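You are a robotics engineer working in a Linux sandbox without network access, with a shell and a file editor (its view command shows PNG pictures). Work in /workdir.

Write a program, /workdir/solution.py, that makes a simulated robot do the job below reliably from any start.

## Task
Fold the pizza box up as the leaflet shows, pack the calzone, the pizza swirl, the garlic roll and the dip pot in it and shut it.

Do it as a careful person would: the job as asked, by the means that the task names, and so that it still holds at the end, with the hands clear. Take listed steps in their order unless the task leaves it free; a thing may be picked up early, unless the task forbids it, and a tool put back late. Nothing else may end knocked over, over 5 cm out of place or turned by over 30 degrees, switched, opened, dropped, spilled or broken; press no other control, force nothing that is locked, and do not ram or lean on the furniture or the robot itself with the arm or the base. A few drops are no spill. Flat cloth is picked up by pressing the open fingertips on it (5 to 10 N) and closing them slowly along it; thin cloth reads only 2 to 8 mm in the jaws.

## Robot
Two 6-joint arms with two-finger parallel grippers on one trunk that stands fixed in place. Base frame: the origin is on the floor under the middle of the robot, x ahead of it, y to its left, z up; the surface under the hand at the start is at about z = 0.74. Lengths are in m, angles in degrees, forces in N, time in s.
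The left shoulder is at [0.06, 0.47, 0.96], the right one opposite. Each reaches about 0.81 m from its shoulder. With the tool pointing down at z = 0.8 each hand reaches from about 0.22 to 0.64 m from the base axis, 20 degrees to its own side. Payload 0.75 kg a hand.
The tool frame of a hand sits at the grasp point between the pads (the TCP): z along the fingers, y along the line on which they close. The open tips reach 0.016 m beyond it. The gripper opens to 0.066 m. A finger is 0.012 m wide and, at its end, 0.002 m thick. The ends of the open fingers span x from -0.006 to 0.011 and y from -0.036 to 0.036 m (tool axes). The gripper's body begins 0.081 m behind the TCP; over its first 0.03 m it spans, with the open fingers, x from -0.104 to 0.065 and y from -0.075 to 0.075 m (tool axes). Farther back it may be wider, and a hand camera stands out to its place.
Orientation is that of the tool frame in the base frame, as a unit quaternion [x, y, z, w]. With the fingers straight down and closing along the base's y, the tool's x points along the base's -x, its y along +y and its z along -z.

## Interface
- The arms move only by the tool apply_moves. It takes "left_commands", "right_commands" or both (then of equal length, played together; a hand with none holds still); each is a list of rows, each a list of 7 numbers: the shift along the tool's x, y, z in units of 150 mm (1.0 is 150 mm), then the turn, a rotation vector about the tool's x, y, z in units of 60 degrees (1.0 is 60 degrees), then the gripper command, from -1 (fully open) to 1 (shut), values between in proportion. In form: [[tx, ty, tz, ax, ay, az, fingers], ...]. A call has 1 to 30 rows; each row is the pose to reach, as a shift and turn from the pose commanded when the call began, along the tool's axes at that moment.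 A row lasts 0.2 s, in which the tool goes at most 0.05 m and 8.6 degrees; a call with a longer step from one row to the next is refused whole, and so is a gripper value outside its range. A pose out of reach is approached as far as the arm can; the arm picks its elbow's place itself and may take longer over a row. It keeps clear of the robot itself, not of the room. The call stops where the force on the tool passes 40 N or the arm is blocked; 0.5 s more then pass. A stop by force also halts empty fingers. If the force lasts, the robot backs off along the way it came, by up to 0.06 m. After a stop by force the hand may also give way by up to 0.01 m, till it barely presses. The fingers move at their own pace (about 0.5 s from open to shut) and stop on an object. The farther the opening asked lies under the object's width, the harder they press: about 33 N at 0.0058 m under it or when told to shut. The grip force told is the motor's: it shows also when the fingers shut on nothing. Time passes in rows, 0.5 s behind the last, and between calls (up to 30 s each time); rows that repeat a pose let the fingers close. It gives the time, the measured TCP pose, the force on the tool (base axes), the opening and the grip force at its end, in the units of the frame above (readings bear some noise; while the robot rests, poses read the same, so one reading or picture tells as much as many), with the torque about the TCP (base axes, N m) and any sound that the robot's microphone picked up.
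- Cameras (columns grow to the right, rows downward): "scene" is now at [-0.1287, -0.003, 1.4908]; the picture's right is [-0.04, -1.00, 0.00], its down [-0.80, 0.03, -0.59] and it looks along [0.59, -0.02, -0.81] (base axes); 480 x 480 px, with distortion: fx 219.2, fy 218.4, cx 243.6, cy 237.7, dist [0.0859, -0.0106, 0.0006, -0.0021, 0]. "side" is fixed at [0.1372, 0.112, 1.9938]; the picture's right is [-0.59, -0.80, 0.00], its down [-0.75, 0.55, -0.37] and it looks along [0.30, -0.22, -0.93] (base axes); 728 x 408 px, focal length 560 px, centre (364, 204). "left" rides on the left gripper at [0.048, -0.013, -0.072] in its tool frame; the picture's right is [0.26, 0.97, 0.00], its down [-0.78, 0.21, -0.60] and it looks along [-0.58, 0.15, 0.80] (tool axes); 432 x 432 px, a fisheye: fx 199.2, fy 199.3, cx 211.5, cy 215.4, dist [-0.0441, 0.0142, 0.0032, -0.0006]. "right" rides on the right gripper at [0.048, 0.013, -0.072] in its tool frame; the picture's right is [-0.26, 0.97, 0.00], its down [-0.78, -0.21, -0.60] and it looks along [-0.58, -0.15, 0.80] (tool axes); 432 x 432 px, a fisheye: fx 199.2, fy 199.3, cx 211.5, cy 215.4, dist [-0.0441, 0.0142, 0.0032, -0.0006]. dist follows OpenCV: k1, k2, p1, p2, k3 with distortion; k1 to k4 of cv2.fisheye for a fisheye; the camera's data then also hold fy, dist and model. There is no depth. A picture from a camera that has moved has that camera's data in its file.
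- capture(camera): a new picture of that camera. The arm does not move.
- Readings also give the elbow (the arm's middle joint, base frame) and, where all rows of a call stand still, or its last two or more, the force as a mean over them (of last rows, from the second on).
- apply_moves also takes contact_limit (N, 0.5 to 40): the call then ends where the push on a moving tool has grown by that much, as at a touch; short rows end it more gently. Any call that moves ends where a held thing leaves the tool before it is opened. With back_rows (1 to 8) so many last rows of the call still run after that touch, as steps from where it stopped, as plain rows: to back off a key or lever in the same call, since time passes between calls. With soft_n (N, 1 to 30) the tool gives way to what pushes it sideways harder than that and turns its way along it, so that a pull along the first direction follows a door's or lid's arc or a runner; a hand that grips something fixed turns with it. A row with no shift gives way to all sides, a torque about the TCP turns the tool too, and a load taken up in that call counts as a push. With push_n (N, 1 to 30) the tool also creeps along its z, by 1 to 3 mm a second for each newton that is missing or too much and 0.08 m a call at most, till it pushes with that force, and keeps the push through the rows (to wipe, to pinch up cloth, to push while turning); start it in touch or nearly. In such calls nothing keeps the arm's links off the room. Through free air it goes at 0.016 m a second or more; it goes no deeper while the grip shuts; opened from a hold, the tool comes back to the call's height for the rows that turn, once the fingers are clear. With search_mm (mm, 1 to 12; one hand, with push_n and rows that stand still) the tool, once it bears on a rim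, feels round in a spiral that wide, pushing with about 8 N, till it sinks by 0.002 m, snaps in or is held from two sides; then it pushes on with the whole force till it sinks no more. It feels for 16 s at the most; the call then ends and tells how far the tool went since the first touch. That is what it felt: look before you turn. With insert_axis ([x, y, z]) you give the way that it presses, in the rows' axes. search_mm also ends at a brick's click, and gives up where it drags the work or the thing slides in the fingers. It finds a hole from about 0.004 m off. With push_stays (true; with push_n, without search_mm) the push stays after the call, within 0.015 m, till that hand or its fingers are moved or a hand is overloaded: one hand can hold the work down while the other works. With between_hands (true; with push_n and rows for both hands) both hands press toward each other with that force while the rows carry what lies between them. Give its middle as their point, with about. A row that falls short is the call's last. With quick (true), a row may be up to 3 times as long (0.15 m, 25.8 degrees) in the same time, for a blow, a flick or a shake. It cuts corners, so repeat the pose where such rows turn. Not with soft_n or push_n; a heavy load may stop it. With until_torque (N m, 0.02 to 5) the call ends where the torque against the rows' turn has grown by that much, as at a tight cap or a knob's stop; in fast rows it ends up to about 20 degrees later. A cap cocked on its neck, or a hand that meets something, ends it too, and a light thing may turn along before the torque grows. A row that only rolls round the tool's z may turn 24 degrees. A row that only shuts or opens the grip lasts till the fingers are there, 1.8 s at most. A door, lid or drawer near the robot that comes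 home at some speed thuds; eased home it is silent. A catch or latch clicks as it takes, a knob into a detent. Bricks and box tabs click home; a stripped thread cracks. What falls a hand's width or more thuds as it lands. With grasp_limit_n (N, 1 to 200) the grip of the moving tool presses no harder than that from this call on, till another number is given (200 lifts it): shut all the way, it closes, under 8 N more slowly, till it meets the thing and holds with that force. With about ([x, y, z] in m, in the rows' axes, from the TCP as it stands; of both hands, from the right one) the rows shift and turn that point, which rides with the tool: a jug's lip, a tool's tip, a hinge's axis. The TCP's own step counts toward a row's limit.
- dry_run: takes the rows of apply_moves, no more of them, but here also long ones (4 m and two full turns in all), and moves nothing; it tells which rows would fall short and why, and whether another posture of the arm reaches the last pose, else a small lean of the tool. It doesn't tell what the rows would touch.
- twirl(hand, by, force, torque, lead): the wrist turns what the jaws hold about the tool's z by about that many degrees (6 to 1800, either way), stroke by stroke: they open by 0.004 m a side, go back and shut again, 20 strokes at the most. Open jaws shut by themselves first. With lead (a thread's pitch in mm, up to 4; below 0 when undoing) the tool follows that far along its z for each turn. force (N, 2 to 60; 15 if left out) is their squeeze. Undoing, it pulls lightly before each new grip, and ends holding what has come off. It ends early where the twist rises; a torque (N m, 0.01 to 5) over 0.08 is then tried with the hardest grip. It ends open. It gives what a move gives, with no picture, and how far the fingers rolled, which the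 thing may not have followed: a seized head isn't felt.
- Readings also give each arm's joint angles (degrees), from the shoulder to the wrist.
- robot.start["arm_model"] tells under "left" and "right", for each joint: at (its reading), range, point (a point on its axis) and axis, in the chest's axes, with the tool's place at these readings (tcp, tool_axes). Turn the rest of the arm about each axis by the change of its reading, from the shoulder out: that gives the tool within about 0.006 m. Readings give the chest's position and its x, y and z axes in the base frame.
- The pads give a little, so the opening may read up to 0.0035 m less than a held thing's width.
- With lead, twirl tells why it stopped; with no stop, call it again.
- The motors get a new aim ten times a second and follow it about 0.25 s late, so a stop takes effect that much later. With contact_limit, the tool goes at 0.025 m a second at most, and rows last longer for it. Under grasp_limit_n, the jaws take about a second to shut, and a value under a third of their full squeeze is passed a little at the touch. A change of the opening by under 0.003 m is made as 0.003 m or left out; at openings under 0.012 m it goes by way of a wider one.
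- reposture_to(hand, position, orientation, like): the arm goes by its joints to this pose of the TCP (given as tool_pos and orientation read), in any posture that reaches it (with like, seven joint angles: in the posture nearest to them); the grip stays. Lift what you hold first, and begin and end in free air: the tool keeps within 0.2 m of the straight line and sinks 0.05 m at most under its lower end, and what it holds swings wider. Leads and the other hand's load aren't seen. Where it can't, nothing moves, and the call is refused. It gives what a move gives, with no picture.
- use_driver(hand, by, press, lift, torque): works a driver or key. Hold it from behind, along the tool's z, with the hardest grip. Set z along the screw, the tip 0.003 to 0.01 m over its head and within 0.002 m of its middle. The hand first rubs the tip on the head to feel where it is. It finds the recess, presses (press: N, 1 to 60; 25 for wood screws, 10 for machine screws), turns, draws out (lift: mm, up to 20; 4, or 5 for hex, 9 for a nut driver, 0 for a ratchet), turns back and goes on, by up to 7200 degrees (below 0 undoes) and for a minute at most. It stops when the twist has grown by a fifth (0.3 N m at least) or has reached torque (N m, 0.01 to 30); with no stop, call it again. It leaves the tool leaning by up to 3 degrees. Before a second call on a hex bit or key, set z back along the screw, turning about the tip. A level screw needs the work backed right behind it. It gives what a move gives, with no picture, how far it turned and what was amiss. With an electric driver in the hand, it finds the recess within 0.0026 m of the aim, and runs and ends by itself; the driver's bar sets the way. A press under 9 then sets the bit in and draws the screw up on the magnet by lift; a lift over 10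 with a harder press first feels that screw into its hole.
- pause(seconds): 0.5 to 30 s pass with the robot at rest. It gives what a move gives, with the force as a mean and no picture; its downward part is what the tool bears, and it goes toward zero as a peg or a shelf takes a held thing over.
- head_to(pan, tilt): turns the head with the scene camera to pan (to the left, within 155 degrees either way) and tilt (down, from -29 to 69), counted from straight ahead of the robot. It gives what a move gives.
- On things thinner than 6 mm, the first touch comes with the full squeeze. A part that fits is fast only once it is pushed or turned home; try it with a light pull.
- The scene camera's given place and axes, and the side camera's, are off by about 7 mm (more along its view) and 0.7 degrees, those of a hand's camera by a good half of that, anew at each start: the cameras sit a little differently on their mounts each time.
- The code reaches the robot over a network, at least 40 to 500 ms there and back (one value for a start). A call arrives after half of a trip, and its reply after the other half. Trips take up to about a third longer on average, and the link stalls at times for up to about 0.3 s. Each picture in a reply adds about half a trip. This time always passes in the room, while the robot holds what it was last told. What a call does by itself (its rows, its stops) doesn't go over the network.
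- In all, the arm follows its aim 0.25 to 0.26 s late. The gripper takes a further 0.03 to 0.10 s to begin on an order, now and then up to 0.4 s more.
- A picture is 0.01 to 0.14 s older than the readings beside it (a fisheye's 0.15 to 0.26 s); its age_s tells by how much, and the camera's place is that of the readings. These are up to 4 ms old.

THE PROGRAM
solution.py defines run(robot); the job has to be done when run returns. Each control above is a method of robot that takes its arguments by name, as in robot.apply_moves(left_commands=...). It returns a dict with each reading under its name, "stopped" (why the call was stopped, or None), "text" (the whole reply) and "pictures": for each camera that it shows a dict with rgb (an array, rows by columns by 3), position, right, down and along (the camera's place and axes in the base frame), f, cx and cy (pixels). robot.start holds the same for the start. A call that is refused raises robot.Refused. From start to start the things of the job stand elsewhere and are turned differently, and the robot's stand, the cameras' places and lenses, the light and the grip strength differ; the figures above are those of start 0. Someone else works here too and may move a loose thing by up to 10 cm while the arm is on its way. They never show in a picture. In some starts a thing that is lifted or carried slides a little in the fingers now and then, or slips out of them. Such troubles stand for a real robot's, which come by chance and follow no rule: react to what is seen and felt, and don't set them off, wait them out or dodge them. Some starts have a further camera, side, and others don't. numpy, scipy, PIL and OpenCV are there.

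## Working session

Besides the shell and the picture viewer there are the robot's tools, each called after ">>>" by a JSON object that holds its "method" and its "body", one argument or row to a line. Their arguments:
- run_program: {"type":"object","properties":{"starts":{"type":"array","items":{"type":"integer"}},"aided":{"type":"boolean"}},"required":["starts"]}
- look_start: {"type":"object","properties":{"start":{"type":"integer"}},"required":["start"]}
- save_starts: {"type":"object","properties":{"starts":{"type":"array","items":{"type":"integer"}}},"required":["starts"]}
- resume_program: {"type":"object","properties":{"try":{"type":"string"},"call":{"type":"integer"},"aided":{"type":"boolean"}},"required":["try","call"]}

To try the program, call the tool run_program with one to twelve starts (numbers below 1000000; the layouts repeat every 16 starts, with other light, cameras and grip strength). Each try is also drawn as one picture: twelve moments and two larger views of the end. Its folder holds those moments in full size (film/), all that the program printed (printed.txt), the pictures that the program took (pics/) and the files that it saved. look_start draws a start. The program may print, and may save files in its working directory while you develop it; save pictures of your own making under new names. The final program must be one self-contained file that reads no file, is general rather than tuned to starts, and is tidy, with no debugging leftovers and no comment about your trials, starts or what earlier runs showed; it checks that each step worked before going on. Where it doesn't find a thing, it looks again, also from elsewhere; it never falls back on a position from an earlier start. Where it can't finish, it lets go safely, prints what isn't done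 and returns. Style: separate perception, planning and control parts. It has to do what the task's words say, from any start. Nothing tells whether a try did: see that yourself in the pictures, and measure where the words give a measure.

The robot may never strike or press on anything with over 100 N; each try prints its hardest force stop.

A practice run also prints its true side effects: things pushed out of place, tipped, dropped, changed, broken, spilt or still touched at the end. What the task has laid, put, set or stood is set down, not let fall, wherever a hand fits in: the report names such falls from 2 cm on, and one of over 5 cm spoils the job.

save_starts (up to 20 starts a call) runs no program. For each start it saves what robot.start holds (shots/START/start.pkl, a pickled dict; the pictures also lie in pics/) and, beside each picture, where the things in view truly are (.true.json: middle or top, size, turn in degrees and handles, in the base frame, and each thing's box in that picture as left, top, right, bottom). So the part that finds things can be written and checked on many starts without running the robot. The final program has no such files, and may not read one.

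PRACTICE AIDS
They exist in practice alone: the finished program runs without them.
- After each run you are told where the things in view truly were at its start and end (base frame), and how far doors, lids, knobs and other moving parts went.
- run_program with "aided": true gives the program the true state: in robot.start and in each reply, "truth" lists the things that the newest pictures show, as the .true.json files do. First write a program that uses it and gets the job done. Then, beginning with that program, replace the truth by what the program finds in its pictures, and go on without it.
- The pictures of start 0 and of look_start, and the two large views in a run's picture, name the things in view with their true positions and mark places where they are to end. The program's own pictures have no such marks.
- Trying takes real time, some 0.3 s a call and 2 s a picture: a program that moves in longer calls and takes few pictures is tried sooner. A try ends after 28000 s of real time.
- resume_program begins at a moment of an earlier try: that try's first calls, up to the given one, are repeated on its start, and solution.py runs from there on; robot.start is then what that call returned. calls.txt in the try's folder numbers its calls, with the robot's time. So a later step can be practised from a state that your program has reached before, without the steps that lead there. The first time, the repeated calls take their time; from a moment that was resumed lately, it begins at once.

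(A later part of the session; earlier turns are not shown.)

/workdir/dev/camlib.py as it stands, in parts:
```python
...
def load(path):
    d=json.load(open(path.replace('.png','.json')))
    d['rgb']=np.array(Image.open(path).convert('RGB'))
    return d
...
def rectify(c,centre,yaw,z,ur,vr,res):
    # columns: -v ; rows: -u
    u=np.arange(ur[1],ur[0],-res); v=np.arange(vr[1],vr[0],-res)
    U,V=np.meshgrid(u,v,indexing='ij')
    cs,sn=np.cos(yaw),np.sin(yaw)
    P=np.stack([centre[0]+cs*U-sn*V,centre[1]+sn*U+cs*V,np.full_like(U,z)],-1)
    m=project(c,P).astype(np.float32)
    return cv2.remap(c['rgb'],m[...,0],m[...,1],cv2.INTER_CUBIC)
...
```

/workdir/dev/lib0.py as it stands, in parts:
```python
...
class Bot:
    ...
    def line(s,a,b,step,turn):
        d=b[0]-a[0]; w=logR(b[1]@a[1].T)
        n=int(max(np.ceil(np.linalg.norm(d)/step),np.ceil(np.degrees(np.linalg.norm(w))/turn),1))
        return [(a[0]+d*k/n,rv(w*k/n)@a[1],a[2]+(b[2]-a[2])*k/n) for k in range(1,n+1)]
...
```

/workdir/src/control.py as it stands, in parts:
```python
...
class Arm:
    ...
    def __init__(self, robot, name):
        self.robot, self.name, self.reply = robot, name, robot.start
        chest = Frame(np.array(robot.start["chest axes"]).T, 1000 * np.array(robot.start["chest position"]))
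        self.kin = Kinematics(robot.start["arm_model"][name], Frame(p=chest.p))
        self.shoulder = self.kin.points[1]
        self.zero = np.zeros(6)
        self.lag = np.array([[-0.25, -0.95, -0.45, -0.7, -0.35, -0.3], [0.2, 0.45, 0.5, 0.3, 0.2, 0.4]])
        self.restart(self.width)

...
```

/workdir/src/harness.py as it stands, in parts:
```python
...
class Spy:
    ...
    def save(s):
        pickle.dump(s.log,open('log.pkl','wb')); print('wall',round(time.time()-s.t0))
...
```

```bash
cd /workdir; cat runs/035_start9/solution.py; echo -----; cat runs/036_start9/solution.py; echo -----; cat runs/036_start9/printed.txt | cut -c1-170 | head -40; ls -la --time-style=full-iso runs/015_start9/printed.txt runs/015_start3/printed.txt runs/015_start9/solution.py runs/015_start3/solution.py; tail -n1 runs/015_start*/printed.txt
```

```text
import sys; sys.path.insert(0,'/workdir/src')
from steps import *
def run(robot):
    spy=Spy(robot)
    try: go(spy)
    finally: spy.save()
def go(spy):
    L,R=restore(spy,'/workdir/runs/034_start9/ck_b.pkl'); spy.capture(camera='side')
    b=truebox(spy); at=Frame(p=[0,58,0]); s=Straddle(R,b.crease('near side')@at,48.1,1,20)
    R.fly(s.on_flap(89,28,0,30,-1).shifted(Z*70)); s.pinch(89,22,0); spy.show('pinched',R)
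    L.fly(Aim.tip_at(np.array([270,120,TABLE+150]),leaning(b,55,-90),0))
    place=Box(Frame(np.eye(3),[345,-160,TABLE]),b.angles)
    s.crease=(place.crease('near side')@at); R.move(s.gripping(90,22))
    s.crease=(place.crease('near side')@at).shifted([5,0,90]); R.reach(s.gripping(90,22)); spy.capture(camera='side'); spy.show('lifted',R)
    ro=RollOver(place,-60,-1); first=ro.aim(28,14,28,55,0,0)
    L.reach(first.shifted([0,75,15])); L.reach(first.shifted([0,45,-3]),first.shifted([0,0,-3])); spy.capture(camera='side'); spy.show('under',L)
    s.crease=place.crease('near side')@at; R.move(s.gripping(90,22)); R.move(s.gripping(90,22,None,8)); spy.show('lowered',R)
    checkpoint(spy,(L,R),'a')
    for w in [(45,14,30,55,0),(60,14,32,55,20),(75,14,32,52,50),(90,16,32,50,55),(90,45,32,50,50),(90,70,32,42),(90,90,33,25),(90,105,34,10),(90,120,35,0),(90,140,35,0),(90,160,35,0),(90,172,35,0),(90,180,35,0)]:
        L.move(ro.aim(*w),step=6,swing=3,hold=2,grasp_limit_n=200); spy.show(str(w[:2]),L)
        if w[1] in(70,120,172): spy.capture(camera='left'); spy.capture(camera='side')
    L.move(replace(L.aim,width=0),hold=4); spy.show('squeeze',L); spy.capture(camera='side')
    L.move(replace(L.aim,width=30,wrench=np.zeros(6)),hold=4); spy.show('open',L)
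    L.move(L.aim.shifted([0,40,90])); spy.capture(camera='side'); spy.capture(camera='left'); spy.show('up',L)
    checkpoint(spy,(L,R),'b')
-----
import sys; sys.path.insert(0,'/workdir/src')
from steps import *
def run(robot):
    spy=Spy(robot)
    try: go(spy)
    finally: spy.save()
def go(spy):
    L,R=restore(spy,'/workdir/runs/035_start9/ck_a.pkl'); spy.capture(camera='side')
    place=truebox(spy); ro=RollOver(place,-55,-1)
    L.move(*[ro.aim(*w) for w in [(45,14,30,55,0),(60,14,32,55,20),(75,14,32,52,50),(90,16,32,50,55),(90,45,32,50,50),(90,70,32,42),(90,90,33,25),(90,105,34,10),(90,120,35,0),(90,140,37,0)]],step=6,swing=3,hold=2,grasp_limit_n=200); spy.show('140',L)
    checkpoint(spy,(L,R),'a')
    for w in [(90,155,40,0),(90,165,43,0),(90,180,44,0)]:
        L.move(ro.aim(*w),step=6,swing=3,hold=2); spy.show(str(w[:2]),L)
    L.move(replace(L.aim,width=0),hold=4); spy.show('squeeze',L)
    for k in range(4):
        L.reply=spy.pause(seconds=3); spy.show('wait',L)
    spy.capture(camera='left'); spy.capture(camera='side'); checkpoint(spy,(L,R),'b')
    L.move(replace(L.aim,width=30,wrench=np.zeros(6)),hold=4); spy.show('open',L)
    L.move(L.aim.shifted([0,0,60]),L.aim.shifted([0,40,90])); spy.capture(camera='side'); spy.capture(camera='left'); spy.show('up',L)
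    checkpoint(spy,(L,R),'c')
-----
454 t984 140 l e[-7.5  0.5 -4.1] r[ 0.9 -0.5 -0.9] F[  4 -14   3] w33.0/1 | fS=90 fBE=85 fFE=92 FW=90 WT=98 IW=47 nS=90 fW=6 nBE=85 nFE=90 nW=10 box 354 -161 742 yaw -2 t
CK a 454
455 t986 (90, 155) l e[-7.1 -0.3 -0.8] r[ 0.9 -0.4 -0.9] F[  4 -15   6] w24.5/4 | fS=90 fBE=85 fFE=91 FW=90 WT=97 IW=59 nS=90 fW=6 nBE=85 nFE=90 nW=10 box 354 -161 741 ya
456 t987 (90, 165) l e[-6.7 -2.1  4.4] r[ 0.3 -0.5 -1. ] F[ 1 -8  8] w22.8/12 | fS=90 fBE=85 fFE=90 FW=89 WT=96 IW=62 nS=90 fW=6 nBE=85 nFE=90 nW=10 box 354 -161 741 yaw 
457 t989 (90, 180) l e[-6.8 -4.8  7.5] r[-0.5 -0.6 -1.1] F[  2 -13   8] w17.7/21 | fS=90 fBE=85 fFE=90 FW=89 WT=82 IW=85 nS=89 fW=6 nBE=85 nFE=90 nW=10 box 354 -162 741 y
458 t991 squeeze l e[-6.7 -4.7  7.5] r[-0.4 -0.5 -1.1] F[  2 -12   8] w17.3/21 | fS=90 fBE=85 fFE=90 FW=89 WT=81 IW=86 nS=89 fW=6 nBE=85 nFE=90 nW=10 box 354 -162 741 yaw
459 t994 wait l e[-5.8 -1.   6.8] r[ 0.4 -0.5 -1.1] F[ 0 -6  8] w8.2/28 | fS=90 fBE=85 fFE=90 FW=90 WT=72 IW=108 nS=88 fW=6 nBE=85 nFE=90 nW=10 box 355 -162 741 yaw -2 ti
460 t998 wait l e[-5.8 -1.   6.8] r[ 0.4 -0.5 -1.1] F[-8 13  9] w8.2/28 | fS=90 fBE=85 fFE=90 FW=90 WT=72 IW=108 nS=88 fW=6 nBE=85 nFE=90 nW=10 box 355 -162 741 yaw -2 ti
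461 t1002 wait l e[-5.7 -1.1  6.8] r[ 0.4 -0.4 -1.1] F[-7 10  9] w8.2/28 | fS=90 fBE=85 fFE=90 FW=90 WT=72 IW=108 nS=88 fW=6 nBE=85 nFE=90 nW=10 box 355 -162 741 yaw -2 t
462 t1006 wait l e[-5.6 -1.1  6.8] r[ 0.4 -0.4 -1.1] F[-6  9  9] w8.2/28 | fS=90 fBE=85 fFE=90 FW=90 WT=72 IW=108 nS=88 fW=6 nBE=85 nFE=90 nW=10 box 355 -162 741 yaw -2 t
CK b 464
465 t1008 open l e[ 0.5  4.3 -0.3] r[ 0.7 -0.4 -0.4] F[ 0 -2  3] w30.3/0 | fS=90 fBE=85 fFE=90 FW=90 WT=75 IW=104 nS=89 fW=6 nBE=85 nFE=90 nW=10 box 355 -162 741 yaw -2 t
468 t1010 up l e[ -0.3   6.7 -16.1] r[ 2.   0.2 -0.1] F[  8 -17  -3] w30.3/0 | fS=90 fBE=85 fFE=90 FW=90 WT=76 IW=103 nS=89 fW=6 nBE=85 nFE=90 nW=10 box 355 -162 741 yaw 
CK c 468
wall 27
-rw-r--r-- 1 agent agent    9 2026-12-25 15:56:00.793820023 +0000 runs/015_start3/printed.txt
-rw-r--r-- 1 agent agent 1133 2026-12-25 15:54:03.517996880 +0000 runs/015_start3/solution.py
-rw-r--r-- 1 agent agent    9 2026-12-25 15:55:52.769819684 +0000 runs/015_start9/printed.txt
-rw-r--r-- 1 agent agent 1133 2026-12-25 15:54:03.296834042 +0000 runs/015_start9/solution.py
==> runs/015_start3/printed.txt <==
wall 117

==> runs/015_start9/printed.txt <==
wall 109
```

```bash
cd /workdir; cat dev/flatfit.py dev/camlib.py; cat /tmp/c2.py; cat runs/015_start9/solution.py; for i in $(seq 26 34); do ls -d runs/0${i}_*; done
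```

```text
import numpy as np, cv2
from kin import *
from camlib import project
from model import *
from scipy.ndimage import map_coordinates
HALF=[(0,198.5),(34,198.5),(35,201.2),(66,201.2),(67,198.5),(87,198.5),(87.5,153),None,(94.3,152),(128,152),(138.2,133),(138.2,93),None,(139.6,93),(139.6,-93),None,(138.2,-93),(138.2,-129),(128,-147),(100,-147),None,(103,-156.5),(112,-166),(120,-178),(126,-193),(126,-306),(88,-320),None,(81,-328),(69,-367),(0,-367)]
def samples(step=4):
    P=[];T=[];K=[]
    def add(a,b,k):
        a=np.array(a,float);b=np.array(b,float);L=np.linalg.norm(b-a)
        if L<5: return
        n=max(1,int(L/step))
        for s in (np.arange(n)+.5)/n:
            p=a+(b-a)*s;t=(b-a)/L
            P.append(p);T.append(t);K.append(k)
            P.append(p*[-1,1]);T.append(t*[1,-1]);K.append(k)
    for a,b in zip(HALF,HALF[1:]):
        if a and b: add(a,b,0)   # card lies to the right of the way
    add((93.4,95),(93.4,143),1); add((93,-95),(93,-143),1)
    return np.c_[np.array(P)*MM,np.full(len(P),T2)],np.c_[T,np.zeros(len(T))],np.array(K)
S=samples()
def moved(pic,x):
    R=rv(x[3:]); c=dict(pic); c['position']=np.array(pic['position'])+x[:3]
    for k in ('right','down','along'): c[k]=R@np.array(pic[k])
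    return c
def fit(pic,Rb,tb,x0=None,ranges=(14,10,7,4,3,2.5,2.5)):
    g=pic['rgb'].astype(np.float32).mean(2)
    dark=cv2.dilate(cv2.morphologyEx((g<70).astype(np.uint8),cv2.MORPH_OPEN,np.ones((5,5),np.uint8)),np.ones((9,9),np.uint8)) if pic.get('model')=='fisheye' else np.zeros(g.shape,np.uint8)
    g=cv2.GaussianBlur(g,(0,0),0.7)
    P=S[0]@Rb.T+tb; T=S[1]@Rb.T; N=np.cross(T,[0,0,1.]); K=S[2]
    x=np.zeros(6) if x0 is None else x0.copy()
    for r in ranges:
        c=moved(pic,x); uv=project(c,P); t=project(c,P+T*1e-3)-uv; t/=np.linalg.norm(t,axis=1)[:,None]
        n=np.c_[-t[:,1],t[:,0]]; n*=np.sign(((project(c,P+N*1e-3)-uv)*n).sum(1))[:,None]
        s=np.arange(-r-2,r+2.01,0.5); Q=uv[:,None]+n[:,None]*s[None,:,None]
        I=map_coordinates(g,[Q[...,1],Q[...,0]],order=1,cval=0); D=map_coordinates(dark,[Q[...,1],Q[...,0]],order=0,cval=1)
        resp=np.where(K[:,None]==0,I[:,5:-3]-I[:,3:-5],np.minimum(I[:,8:],I[:,:-8])-I[:,4:-4])*(D[:,4:-4]==0); ss=s[4:-4]
        j=np.argmax(resp*np.exp(-0.5*(ss/r)**2),1); i=np.arange(len(j)); jj=np.clip(j,1,len(ss)-2)
        a,b_,c_=resp[i,jj-1],resp[i,jj],resp[i,jj+1]
        d=ss[jj]+0.5*np.clip(0.5*(a-c_)/np.minimum(a-2*b_+c_,-1e-6),-1,1)
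        ok=(b_>4)&(j==jj)&(D[:,len(s)//2]==0)&((P-c['position'])@c['along']>0)
        J=np.stack([((project(moved(pic,x+e*1e-5),P)-uv)*n).sum(1)/1e-5 for e in np.eye(6)],1)[ok]; d=d[ok]
        W=np.diag(1/np.array([.01]*3+[.05]*3)**2); dx=np.zeros(6)
        for _ in range(8):
            e=d-J@dx; w=1/(1+(e/max(0.4,r/5))**2)
            dx=np.linalg.solve(J.T@(J*w[:,None])+W,J.T@(w*d)-W@x)
        x+=dx
    e=d-J@dx
    global LAST; good=np.abs(e)<0.8; LAST=(P[ok][good],(uv[ok]+n[ok]*d[:,None])[good],n[ok][good])
    return x,ok.sum(),np.median(np.abs(e))
import numpy as np, cv2, json
from PIL import Image
def load(path):
    d=json.load(open(path.replace('.png','.json')))
    d['rgb']=np.array(Image.open(path).convert('RGB'))
    return d
def project(c,P):
    P=np.asarray(P,float); sh=P.shape[:-1]
    Q=(P.reshape(-1,3)-np.array(c['position']))@np.array([c['right'],c['down'],c['along']]).T
    m=c.get('model'); f=c['f']; fy=c.get('fy',f)
    if m=='fisheye':
        r=np.hypot(Q[:,0],Q[:,1])+1e-12; th=np.arctan2(r,Q[:,2]); k=c['dist']
        td=th*(1+k[0]*th**2+k[1]*th**4+k[2]*th**6+k[3]*th**8)
        x=Q[:,0]/r*td; y=Q[:,1]/r*td
    else:
        x=Q[:,0]/Q[:,2]; y=Q[:,1]/Q[:,2]
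        if m=='radial':
            k1,k2,p1,p2,k3=c['dist']; r2=x*x+y*y; g=1+k1*r2+k2*r2**2+k3*r2**3
            x,y=x*g+2*p1*x*y+p2*(r2+2*x*x), y*g+p1*(r2+2*y*y)+2*p2*x*y
    return np.stack([f*x+c['cx'],fy*y+c['cy']],-1).reshape(sh+(2,))
def rectify(c,centre,yaw,z,ur,vr,res):
    # columns: -v ; rows: -u
    u=np.arange(ur[1],ur[0],-res); v=np.arange(vr[1],vr[0],-res)
    U,V=np.meshgrid(u,v,indexing='ij')
    cs,sn=np.cos(yaw),np.sin(yaw)
    P=np.stack([centre[0]+cs*U-sn*V,centre[1]+sn*U+cs*V,np.full_like(U,z)],-1)
    m=project(c,P).astype(np.float32)
    return cv2.remap(c['rgb'],m[...,0],m[...,1],cv2.INTER_CUBIC)
def rays(c,uv):
    uv=np.asarray(uv,float).reshape(-1,2); f=c['f']; fy=c.get('fy',f)
    x=(uv[:,0]-c['cx'])/f; y=(uv[:,1]-c['cy'])/fy
    if c.get('model')=='fisheye':
        td=np.hypot(x,y)+1e-12; th=td.copy(); k=c['dist']
        for _ in range(8): th=td/(1+k[0]*th**2+k[1]*th**4+k[2]*th**6+k[3]*th**8)
        d=np.c_[x/td*np.sin(th),y/td*np.sin(th),np.cos(th)]
    else:
        if c.get('model')=='radial':
            p=cv2.undistortPoints(np.c_[x,y][:,None],np.eye(3),np.array(c['dist'],float))[:,0]; x,y=p.T
        d=np.c_[x,y,np.ones_like(x)]
    return d@np.array([c['right'],c['down'],c['along']])
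import sys; sys.path.insert(0,'/workdir/dev')
from lib import *
from camlib import project
import flatfit
from scipy.optimize import least_squares
np.set_printoptions(precision=2)
def gravity(k,q):
    p,R,J,P=k.fk(q,True); A=J[3:].T
    pts=[((P[1]+P[2])/2,0.8,1),((P[2]+P[4])/2,0.7,2),(P[4]+0.45*(p-P[4]),0.9,4),(P[4]+0.45*(p-P[4])-0.015*R[:,0],0.0,5)]
    t=np.zeros(6)
    for c,m,last in pts:
        for i in range(last+1): t[i]+=A[i]@np.cross(c-P[i],[0,0,-9.81*m])
    return t
for run in sys.argv[1:]:
  am,tb,out=pickle.load(open(f'/tmp/cal_{run}.pkl','rb'))
  for h in ('right','left'):
    k=Kin(am[h]); D=[d for d in out if d['h']==h and d['sc']>100]
    for d in D:
        d['q']=k.ik(d['p'],d['R'],d['q'])[0]; d['g']=gravity(k,d['q']); d['M']=d['R'].T@np.array([d['pic'][a] for a in ('right','down','along')]).T; d['m']=d['R'].T@(d['pic']['position']-d['p'])
    def tp(x,d):
        return k.fk(d['q']+x[:6]+x[15:21]*d['g']+x[21:27]*np.sign(d['dq'])+x[27:33]*(d['q']-k.at)/100)
    def cam(x,d):
        p,R=tp(x,d); Rb=rot(Z,x[14]+1e-9)@rv(np.radians([x[33],x[34],0])); c=dict(d['pic'])
        c['position']=tb+Rb@(p+R@(d['m']+x[6:9]*1e-3)-tb)+[x[12]*1e-3,x[13]*1e-3,x[35]*1e-3]
        M=Rb@R@rv(np.radians(x[9:12]))@d['M']; c['right'],c['down'],c['along']=M.T
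        return c
    def res(x,sig):
        r=[]
        for d in D:
            P,uv,n=d['obs']; r.append(((project(cam(x,d),P[::3])-uv[::3])*n[::3]).sum(1))
        return np.r_[np.concatenate(r),x/sig*0.5]
    base=np.r_[[3]*6,[3]*3,[.4]*3,1,1,.5,[1e-4]*18,[1e-4]*3]
    for name,ch in (('offsets',{}),('+sag',{(15,21):0.5}),('+play',{(21,27):0.5}),('+sag+play',{(15,27):0.5}),('+scale',{(15,33):0.5}),('+base',{(15,27):.5,(12,14):10,(14,15):2,(33,35):1,(35,36):5})):
        sig=base.copy()
        for (a,b_),v in ch.items(): sig[a:b_]=v
        s=least_squares(res,np.zeros(36),args=(sig,),x_scale=sig,max_nfev=8); x=s.x
        E=[]
        for d in D:
            c=cam(x,d); c2=flatfit.moved(d['pic'],d['x']); M=np.array([c[a] for a in ('right','down','along')]).T; M2=np.array([c2[a] for a in ('right','down','along')]).T
            p=tp(x,d)[0]; t=M.T@(p-c['position']); E.append(np.r_[(c2['position']+M2@t-c['position']-M@t)*1e3,np.degrees(logR(M2@M.T))])
        print(run,h,name,'rms px %.2f'%np.std(s.fun[:-36]),'pose rms',np.std(E,0))
        if name in('+sag+play','+base','offsets'): print('    off',x[:6],'mount',x[6:12],'box',x[12:15],x[33:],'\n    sag',x[15:21],'play',x[21:27])
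import sys; sys.path.insert(0,'/workdir/dev')
from lib import *
def run(robot):
    b=Bot(robot); rng=np.random.default_rng(1)
    c=np.array(b.truth['pizza box']['centre'])
    def ok(h,p,R):
        a=b.arm[h]; q=a.qd
        for pp,RR,_,_ in interp(a.goal+(0,0),(p,R,0,0),0.03,8):
            q,e,er=a.k.ik(pp,RR,q)
            if e>1e-3 or er>0.1 or abs(q[4])<15 or abs(q[3])>100 or q[2]<20: return False
        return True
    h='right'; k=0
    while k<22:
        p=c+[rng.uniform(-.12,.12),rng.uniform(-.25,.12),rng.uniform(.06,.16)]
        R=rot(Y,rng.uniform(-30,30))@rot(X,rng.uniform(-30,30))@rot(Z,rng.uniform(-130,100))@DOWN
        if not ok(h,p,R): continue
        k+=1
        b.go(h,p,R,0.066,step=0.04,turn=6.5,hold=2); b.cap(h)
    b.go(h,[0.3,-0.55,1.02],DOWN,step=0.04,turn=6.5)
    h='left'; k=0
    while k<16:
        p=c+[rng.uniform(-.1,.1),rng.uniform(0.0,.2),rng.uniform(.09,.16)]
        R=rot(Z,rng.uniform(-10,45))@rot(X,-rng.uniform(15,50))@rot(Z,rng.uniform(-150,30))@DOWN
        if not ok(h,p,R): continue
        k+=1
        b.go(h,p,R,0.066,step=0.04,turn=6.5,hold=2); b.cap(h)
    b.save()
runs/026_start9
runs/027_start9
runs/028_start9
runs/029_start9
runs/030_start9
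runs/031_start9
runs/032_start9
runs/033_start9
runs/034_start9
```

```bash
cd /workdir; for i in 032 033 034 038 039 040 041; do echo "--- $i"; tail -n +7 runs/${i}_start9/solution.py; done; cut -c1-150 runs/034_start9/printed.txt | head -30; cut -c1-130 runs/039_start9/printed.txt | head -30
```

```text
--- 032
    finally: spy.save()
def over(spy,arm,name,outer,goal,place,wait,depth=14):
    spy.capture(camera='side'); b=truebox(spy); s=Straddle(arm,b.crease(name),PANELS[name].length,outer); a=b.angles[name]
    arm.fly(s.on_flap(a,30,-8,30,-1).shifted(Z*70)); s.pinch(a,depth,-8); spy.show('pinched',arm)
    s.crease=Box(place,b.angles).crease(name)
    arm.move(s.gripping(85,depth)); spy.show('placed',arm)
    way=s.way_over(goal,depth)
    for part in (way[:10],way[10:13],way[13:17],way[17:19],way[19:]):
        arm.move(*part); spy.show('over',arm)
    if wait: arm.reply=spy.pause(seconds=wait)
    arm.move(*way[::-1]); spy.show('back',arm)
    arm.move(replace(arm.aim,width=24),hold=2); arm.move(arm.aim.shifted(Z*50)); spy.show('left',arm)
def go(spy):
    L,R=restore(spy,'/workdir/runs/026_start9/ck_c.pkl'); R.move(R.aim.shifted(Z*50))
    over(spy,R,'far side',-1,178,Frame(np.eye(3),[385,-210,TABLE]),0)
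    over(spy,R,'near side',1,178,Frame(np.eye(3),[365,-222,TABLE]),5)
    spy.capture(camera='side'); checkpoint(spy,(L,R),'a')
--- 033
    finally: spy.save()
def over(spy,arm,name,outer,goal,place,waits,depth=14):
    spy.capture(camera='side'); b=truebox(spy); s=Straddle(arm,b.crease(name),PANELS[name].length,outer); a=b.angles[name]
    arm.fly(s.on_flap(a,30,-8,30,-1).shifted(Z*70)); s.pinch(a,depth,-8)
    s.crease=Box(place,b.angles).crease(name)
    for wait,press in waits:
        arm.move(s.gripping(85,depth))
        way=[s.gripping(a,depth,min(a-90,50),press*((a-85)/(goal-85))**2) for a in np.linspace(90,goal,12)]
        arm.move(*way)
        while wait>0: arm.reply=spy.pause(seconds=min(wait,30)); wait-=30
        spy.show('held',arm)
        arm.move(*way[::-1])
        arm.move(replace(arm.aim,width=24),hold=5); spy.show('open',arm)
    arm.move(arm.aim.shifted(Z*50)); spy.show('left',arm)
def go(spy):
    L,R=restore(spy,'/workdir/runs/032_start9/ck_a.pkl')
    over(spy,R,'far side',-1,142,Frame(np.eye(3),[375,-210,TABLE]),[(30,8),(30,8),(60,8)])
    over(spy,R,'near side',1,146,Frame(np.eye(3),[365,-222,TABLE]),[(30,14),(30,14)])
    spy.capture(camera='side'); checkpoint(spy,(L,R),'a')
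--- 034
def go(spy):
    L,R=restore(spy,'/workdir/runs/033_start9/ck_a.pkl')
    over(spy,R,'far side',-1,146,Frame(np.eye(3),[365,-222,TABLE]),[(30,15)])
    spy.capture(camera='side'); checkpoint(spy,(L,R),'a')
    R.fly(Aim(Frame(R.aim.frame.R,np.array([380,-300,TABLE+150])),24))
    b=truebox(spy); hold_down(L,b.frame([72,185,3]),leaning(b,28)); spy.show('hold',L)
    ear(spy,R,'near back ear',170,5)
    ear(spy,R,'far back ear',175,5)
    ear(spy,R,'near front ear',155,0)
    R.fly(Aim(Frame(R.aim.frame.R,R.aim.frame.p+[50,-120,0]),24))
    lift_off(L,60); b=truebox(spy); hold_down(L,b.frame([-72,185,3]),leaning(b,28)); spy.show('hold',L)
    ear(spy,R,'far front ear',160,0)
    lift_off(L,100)
    spy.capture(camera='side'); spy.show('done')
    checkpoint(spy,(L,R),'b')
--- 038
def go(spy):
    L,R=restore(spy,'/workdir/runs/036_start9/ck_c.pkl'); spy.capture(camera='side')
    b=truebox(spy)
    hold_down(L,b.frame([-30,93,51.5]),leaning(b,25,-90),12); spy.show('press',L); lift_off(L,60)
    L.fly(Aim.tip_at(np.array([300,200,TABLE+200]),DOWN,0))
    R.move(R.aim.shifted([35,-10,2])); R.move(replace(R.aim,width=20),hold=3); R.move(R.aim.shifted([0,0,60]))
    checkpoint(spy,(L,R),'a')
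    place=Frame(np.eye(3),[395,-170,TABLE])
    levers(spy,R,'far wing',-1)
    over(spy,R,'far wing',-1,146,place,[(20,14)]); checkpoint(spy,(L,R),'b')
    levers(spy,R,'near wing',1)
    over(spy,R,'near wing',1,146,place,[(20,14)]); checkpoint(spy,(L,R),'c')
    spy.capture(camera='side'); b=truebox(spy)
    for outer in (1,-1):
        print(outer,R.posture(Straddle(R,b.crease('flap'),39,outer).standing(18,0,60,80).frame))
    levers(spy,R,'flap',1); checkpoint(spy,(L,R),'d'); spy.capture(camera='side')
--- 039
def go(spy):
    L,R=restore(spy,'/workdir/runs/038_start9/ck_a.pkl')
    place=Frame(np.eye(3),[395,-170,TABLE])
    levers(spy,R,'far wing',-1)
    over(spy,R,'far wing',-1,146,place,[(20,14)]); checkpoint(spy,(L,R),'b')
    levers(spy,R,'near wing',1)
    over(spy,R,'near wing',1,146,place,[(20,14)]); checkpoint(spy,(L,R),'c')
    spy.capture(camera='side'); b=truebox(spy)
    for outer in (1,-1):
        print(outer,R.posture(Straddle(R,b.crease('flap'),39,outer).standing(18,0,60,80).frame))
    levers(spy,R,'flap',1); checkpoint(spy,(L,R),'d'); spy.capture(camera='side')
--- 040
def go(spy):
    L,R=restore(spy,'/workdir/runs/039_start9/ck_c.pkl')
    levers(spy,R,'flap',-1); checkpoint(spy,(L,R),'a')
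    raise_lid(spy,L,R,Frame(np.eye(3),[345,-140,TABLE])); checkpoint(spy,(L,R),'b')
--- 041
def go(spy):
    L,R=restore(spy,'/workdir/runs/040_start9/ck_a.pkl')
    carry(spy,R,'far wing',-1,Frame(np.eye(3),[320,-110,TABLE])); checkpoint(spy,(L,R),'a')
    raise_lid(spy,L,R); checkpoint(spy,(L,R),'b')
358 t753 over r e[ 1.9 -3.5 -1.2] r[ 1.2  1.1 -2.5] F[ 7  5 15] w8.2/6 | fS=140 fBE=-5 fFE=-5 nS=89 fW=6 nBE=-42 nFE=-41 nW=10 box 364 -223 741 yaw -3
359 t764 held r e[-0.4 -3.8 -3.3] r[ 0.7  1.5 -2.3] F[ 5  2 12] w7.8/6 | fS=145 fBE=-20 fFE=-19 nS=89 fW=6 nBE=-42 nFE=-41 nW=10 box 363 -223 741 yaw 
360 t775 held r e[-1.4 -4.1 -4.1] r[ 0.7  1.7 -2.3] F[ 4  1 12] w7.8/6 | fS=146 fBE=-24 fFE=-24 nS=89 fW=6 nBE=-42 nFE=-41 nW=10 box 363 -223 741 yaw 
361 t786 held r e[-1.9 -4.2 -4.5] r[ 0.6  1.8 -2.3] F[ 3  1 12] w7.8/6 | fS=147 fBE=-27 fFE=-27 nS=89 fW=6 nBE=-42 nFE=-41 nW=10 box 363 -223 741 yaw 
364 t792 left r e[-0.   0.2  2.4] r[ 0.2 -0.1  0.3] F[ 0  0 -6] w23.8/0 | fS=88 fBE=-13 fFE=-12 FW=1 nS=89 fW=6 nBE=-42 nFE=-41 nW=10 box 364 -225 742
CK a 365
371 t804 hold l e[-0.3  0.4  2. ] r[ 1.  -1.1 -1.1] F[-4  5 20] w0.0/24 | fS=88 fBE=-13 fFE=-12 nS=89 fW=6 nBE=-42 nFE=-41 nW=10 box 366 -230 742 yaw 
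380 t826 at 170 r e[ 4.5 -0.9  4.4] r[ 0.7 -0.5 -2.6] F[ 8  4 -6] w2.7/30 | fS=88 fBE=-13 fFE=-12 FW=-3 nS=87 fW=6 nBE=162 nFE=-41 nW=10 box 367 -231 
384 t838 left r e[0.7 0.5 4.2] r[ 0.8 -0.6  0.2] F[ 0  0 -7] w16.0/0 | fS=88 fBE=-13 fFE=-12 nS=90 fW=6 nBE=85 nFE=-41 nW=10 box 366 -231 742 yaw -1 t
393 t858 at 175 r e[-4.9  2.2  2. ] r[-0.3  0.5  2.5] F[-14  -6  13] w3.7/30 | fS=87 fBE=164 fFE=-12 nS=90 fW=6 nBE=85 nFE=-41 nW=10 box 367 -231 742 
397 t872 left r e[-0.5  0.7  5. ] r[ 0.7 -0.3  0. ] F[-1  0 -5] w16.0/0 | fS=88 fBE=85 fFE=-12 nS=90 fW=6 nBE=85 nFE=-41 nW=10 box 368 -231 742 yaw 0 
406 t894 at 155 r e[0.1 2.5 3.9] r[ 0.6 -0.5  1.1] F[ 5  8 -3] w2.0/29 | fS=88 fBE=85 fFE=-12 nS=90 fW=6 nBE=85 nFE=153 nW=10 box 367 -231 742 yaw -1 
409 t900 left r e[-1.   1.1  2.5] r[ 0.2 -0.3 -0.1] F[ 0  0 -7] w16.0/0 | fS=88 fBE=85 fFE=-12 nS=91 fW=6 nBE=85 nFE=79 nW=10 box 367 -231 742 yaw -1 
416 t911 hold l e[ 0.5 -0.6  2.1] r[ 0.2 -0.9 -1.2] F[-4  8 18] w0.0/24 | fS=88 fBE=85 fFE=-12 nS=91 fW=6 nBE=85 nFE=79 nW=10 box 368 -235 742 yaw 0 t
425 t932 at 160 r e[-1.6  1.8  2.9] r[ 0.6  0.1 -0.4] F[-10  -7   9] w2.0/30 | fS=92 fBE=85 fFE=159 nS=91 fW=6 nBE=85 nFE=79 nW=10 box 372 -234 741 ya
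428 t938 left r e[-2.5  0.7  1.7] r[ 0.3 -0.1  0.6] F[ 0  0 -5] w15.6/0 | fS=88 fBE=85 fFE=83 nS=91 fW=6 nBE=85 nFE=79 nW=10 box 372 -234 742 yaw 1 ti
430 t940 done  | fS=88 fBE=85 fFE=83 nS=91 fW=6 nBE=85 nFE=79 nW=10 box 372 -233 741 yaw 1 tilt 0
CK b 430
wall 106
slant 10 18.68546247511604
506 t1068 lever far wing  | fS=90 fBE=85 fFE=90 FW=90 WT=81 IW=98 nS=90 fW=25 nBE=85 nFE=90 nW=10 FL=6 box 389 -161 742 yaw -4 til
slant 10 20.89128136000737
527 t1096 lever far wing  | fW=38 box 389 -156 742 yaw -7 tilt 0
slant 10 22.703172603176135
542 t1115 lever far wing  | fW=44 box 382 -150 742 yaw -9 tilt 0
slant 10 24.12578906740087
556 t1133 lever far wing  |  box 377 -149 741 yaw -12 tilt 0
slant 10 25.392983428851302
575 t1157 lever far wing  | fW=59 box 374 -142 742 yaw -15 tilt 0
slant 10 18.327550294220924
584 t1170 over r e[-1.7  1.3 -4.8] r[ 1.3  1.  -1. ] F[4 0 7] w5.4/20 | fW=158 box 405 -170 742 yaw -2 tilt 0
585 t1181 held r e[-2.   1.3 -4.7] r[ 1.4  1.1 -1. ] F[4 0 6] w5.4/20 |  box 405 -170 742 yaw -2 tilt 0
586 t1192 held r e[-2.1  1.3 -4.6] r[ 1.4  1.1 -1. ] F[4 0 7] w5.4/19 |  box 405 -170 742 yaw -2 tilt 0
589 t1199 left r e[ 0.3 -1.3  0.1] r[ 0.   0.2 -0.6] F[ 3  0 -5] w23.8/0 | fW=90 box 400 -175 742 yaw 0 tilt 0
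CK b 589
slant 0 23.070033349715214
611 t1230 lever near wing  | nW=20 box 403 -173 742 yaw 0 tilt 0
slant 0 23.43938689795739
631 t1258 lever near wing  | nW=34 box 411 -171 742 yaw 2 tilt 0
slant 0 25.231574007329492
647 t1278 lever near wing  | nW=51 box 423 -168 741 yaw 4 tilt 0
slant 0 15.55918144298573
657 t1292 over r e[ 6.1 -0.1 -6. ] r[-0.4 -2.1  0.2] F[-8  0 12] w6.1/6 | nW=158 box 403 -172 742 yaw -1 tilt 0
658 t1303 held r e[ 6.3 -0.4 -6.5] r[-0.5 -2.   0.2] F[-6  0 10] w6.5/6 | nW=160 box 403 -172 742 yaw -1 tilt 0
659 t1314 held r e[ 6.4 -0.5 -6.8] r[-0.5 -2.   0.2] F[-4  1  9] w6.5/6 |  box 403 -172 742 yaw 0 tilt 0
662 t1321 left r e[ 1.1 -1.5  2.3] r[-0.4 -0.6  0.2] F[-1 -1 -6] w23.8/0 | nW=89 box 399 -170 742 yaw 0 tilt 0
CK c 662
1 [ -6.3  11.9 120.5  -1.8  47.9 177.4]
-1 [ -6.2  12.7 119.3  -1.8  48.4  -2.5]
```

```bash
cd /workdir; python3 - <<'E'
from PIL import Image
m=Image.new('RGB',(4*400,4*300))
for s in range(16):
    im=Image.open(f'shots/{s}/pics/000_scene.png').crop((140,120,400,315)).resize((400,300),Image.BICUBIC); m.paste(im,(400*(s%4),300*(s//4)))
m.save('/tmp/m.png')
E
ls shots/0 shots/0/pics; python3 - <<'E'
import json,pickle
for s in range(16):
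    T=json.load(open(f'/workdir/shots/{s}/pics/000_scene.true.json'))
    T=T if isinstance(T,list) else T.get('things',T)
    st=pickle.load(open(f'/workdir/shots/{s}/start.pkl','rb'))
    d={}
    for t in T: d.setdefault(t['name'],t)
    f=lambda n: '(%d,%d,%d)'%(1000*d[n]['centre'][0],1000*d[n]['centre'][1],(d[n].get('yaw',0)+(180 if n=='pizza box' else 0)+180)%360-180) if n in d else '-'
    print(s,'box',f('pizza box'),'board',f('cooling board'),'calz',f('calzone'),'dip',f('dip pot'),[ (n[:8],f(n)) for n in d if 'pizza' not in n and n not in('cooling board','calzone','dip pot','garlic roll')],st['head pan, tilt'],list(st['pictures']))
E
```

```text
shots/0:
pics
start.pkl

shots/0/pics:
000_left.json
000_left.png
000_left.true.json
000_right.json
000_right.png
000_right.true.json
000_scene.json
000_scene.png
000_scene.true.json
000_side.json
000_side.png
000_side.true.json
0 box (423,-202,10) board - calz (406,88,-84) dip (644,89,-80) [] [-2.2, 53.7] ['scene', 'right', 'left', 'side']
1 box (437,-193,-7) board (432,121,-84) calz (313,108,-78) dip (549,134,-74) [('folded c', '(426,323,-90)')] [-14.1, 50.0] ['scene', 'right', 'left', 'side']
2 box (405,-221,1) board (385,120,-93) calz (265,125,-87) dip (503,114,-83) [] [-3.6, 58.8] ['scene', 'right', 'left', 'side']
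3 box (374,-164,-10) board (452,133,-87) calz (332,126,-81) dip (570,139,-77) [('folded c', '(426,323,-90)')] [-10.9, 61.7] ['scene', 'right', 'left', 'side']
4 box (343,-150,-12) board (480,147,-93) calz (360,154,-87) dip (598,141,-83) [('folded c', '(426,373,-90)')] [-1.0, 53.0] ['scene', 'right', 'left', 'side']
5 box (423,-162,-1) board (374,113,-86) calz (254,104,-80) dip (492,122,-76) [('folded c', '(426,323,-90)')] [-1.8, 52.3] ['scene', 'right', 'left', 'side']
6 box (443,-167,-11) board (464,178,-88) calz (344,174,-82) dip (582,182,-78) [('folded c', '(526,373,-90)')] [-10.5, 59.1] ['scene', 'right', 'left', 'side']
7 box (420,-207,-29) board (446,110,-86) calz (326,101,-80) dip (564,119,-76) [('folded c', '(476,323,-90)')] [-18.0, 51.5] ['scene', 'right', 'left', 'side']
8 box (319,-230,-9) board - calz (284,87,-88) dip (522,73,-84) [] [-10.0, 56.0] ['scene', 'right', 'left', 'side']
9 box (403,-210,-8) board (469,121,-90) calz (349,120,-84) dip (587,122,-80) [('folded c', '(426,323,-90)')] [-7.4, 45.6] ['scene', 'right', 'left', 'side']
10 box (366,-258,4) board (384,52,-93) calz (264,57,-87) dip (501,46,-83) [] [-22.3, 54.3] ['scene', 'right', 'left', 'side']
11 box (296,-194,20) board - calz (294,88,-91) dip (530,57,-87) [] [-11.4, 61.5] ['scene', 'right', 'left', 'side']
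12 box (434,-255,-14) board - calz (354,80,-82) dip (592,87,-78) [] [-5.6, 39.7] ['scene', 'right', 'left', 'side']
13 box (322,-173,-5) board (347,158,-87) calz (228,151,-81) dip (465,165,-77) [('folded c', '(376,373,-90)')] [-11.1, 62.5] ['scene', 'right', 'left', 'side']
14 box (445,-104,-36) board - calz (390,231,-84) dip (628,231,-80) [] [3.7, 44.1] ['scene', 'right', 'left', 'side']
15 box (323,-243,0) board (372,59,-95) calz (253,69,-89) dip (490,50,-85) [] [-18.1, 50.2] ['scene', 'right', 'left', 'side']
```

View /tmp/m.png

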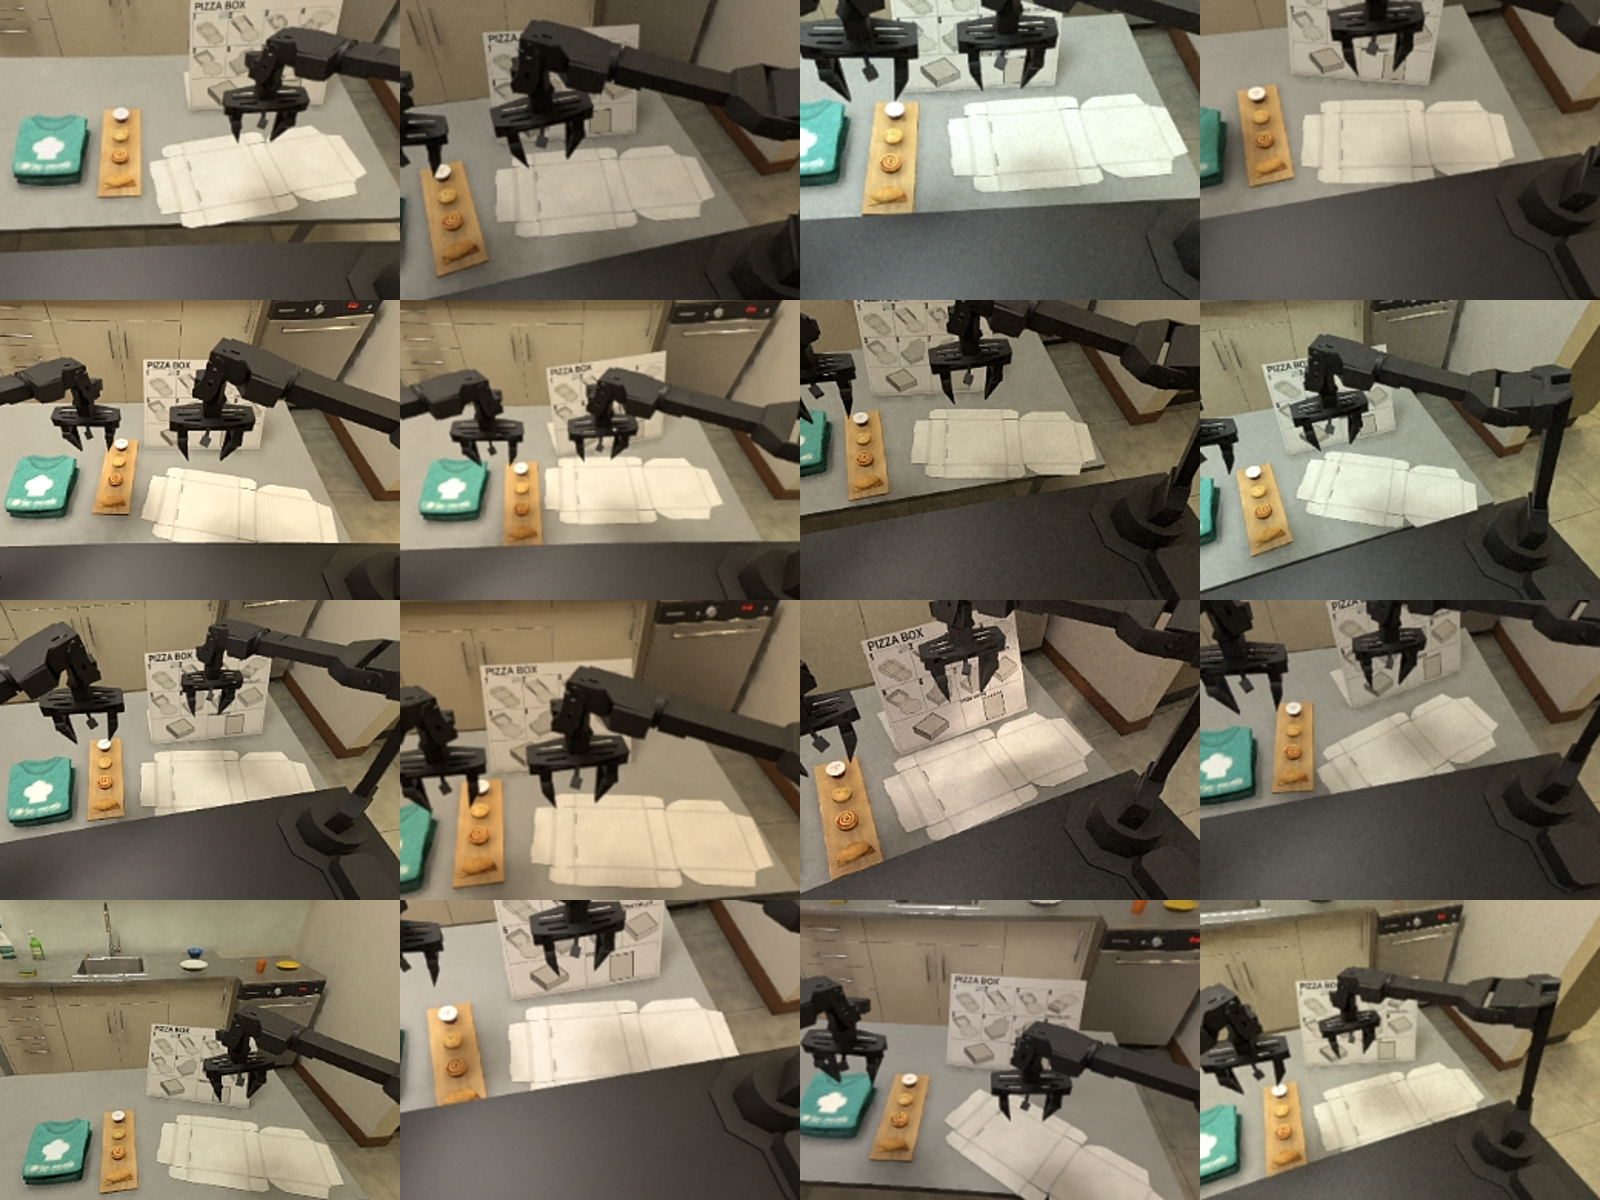

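```bash
cd /workdir; python3 - <<'E'
import sys; sys.path.insert(0,'dev')
from camlib import *
rows=[]
for s in range(16):
    c=load(f'shots/{s}/pics/000_scene.png')
    im=np.ascontiguousarray(rectify(c,(0,0),0,0.74,(0.1,0.75),(-0.7,0.4),0.0025))
    for x in (0.2,0.3,0.4,0.5,0.6): cv2.line(im,(0,int((0.75-x)/.0025)),(440,int((0.75-x)/.0025)),(255,0,0) if x in(.2,.6) else (0,0,255),1)
    for y in (0.2,0,-.2,-.4,-.6): cv2.line(im,(int((.4-y)/.0025),0),(int((.4-y)/.0025),260),(255,0,0) if y in(0,-.6) else (0,0,255),1)
    cv2.putText(im,str(s),(5,20),0,.7,(255,255,0),2)
    rows.append(im[:260,:440])
Image.fromarray(np.vstack([np.hstack(rows[4*i:4*i+4]) for i in range(4)])).save('/tmp/m.png')
import pickle
for s in range(16):
    st=pickle.load(open(f'shots/{s}/start.pkl','rb')); p=st['pictures']
    print(s,'scene',np.round(p['scene']['position'],2),round(p['scene']['f']),'hand f',round(p['left']['f']),'L',np.round(st['left_tool_pos'],2),'R',np.round(st['right_tool_pos'],2),st['chest position'][2])
E
```

```text
0 scene [-0.13 -0.    1.49] 219 hand f 199 L [0.34 0.7  1.06] R [ 0.36 -0.22  0.97] 0.96
1 scene [-0.13 -0.02  1.5 ] 234 hand f 199 L [0.33 0.14 1.02] R [ 0.27 -0.09  1.06] 0.96
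2 scene [-0.13 -0.    1.48] 234 hand f 199 L [0.27 0.1  1.06] R [ 0.33 -0.11  1.02] 0.9601
3 scene [-0.14 -0.01  1.48] 213 hand f 199 L [0.44 0.27 0.97] R [ 0.32 -0.14  1.05] 0.9602
4 scene [-0.13 -0.    1.49] 177 hand f 199 L [0.38 0.17 0.98] R [ 0.27 -0.1   1.07] 0.96
5 scene [-0.13 -0.    1.49] 177 hand f 199 L [0.32 0.15 1.  ] R [ 0.34 -0.11  1.  ] 0.96
6 scene [-0.14 -0.01  1.48] 191 hand f 199 L [0.32 0.16 1.06] R [ 0.33 -0.12  1.05] 0.96
7 scene [-0.13 -0.02  1.49] 184 hand f 199 L [0.32 0.14 1.05] R [ 0.33 -0.12  1.05] 0.96
8 scene [-0.13 -0.01  1.49] 170 hand f 199 L [0.28 0.06 1.06] R [ 0.4  -0.24  0.98] 0.96
9 scene [-0.12 -0.01  1.5 ] 235 hand f 199 L [0.33 0.13 1.  ] R [ 0.28 -0.08  1.05] 0.9599
10 scene [-0.14 -0.03  1.49] 224 hand f 199 L [0.29 0.03 1.05] R [ 0.37 -0.25  1.04] 0.96
11 scene [-0.14 -0.01  1.48] 188 hand f 199 L [0.28 0.09 1.06] R [ 0.37 -0.18  0.98] 0.9599
12 scene [-0.12 -0.01  1.51] 172 hand f 199 L [0.36 0.68 1.05] R [ 0.35 -0.23  1.07] 0.9601
13 scene [-0.14 -0.01  1.48] 223 hand f 199 L [0.38 0.17 0.98] R [ 0.33 -0.13  1.01] 0.9602
14 scene [-0.12  0.01  1.5 ] 216 hand f 199 L [0.36 0.27 1.03] R [ 0.34 -0.09  0.97] 0.9601
15 scene [-0.13 -0.03  1.5 ] 172 hand f 199 L [0.28 0.06 1.05] R [ 0.38 -0.17  0.99] 0.9599
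```

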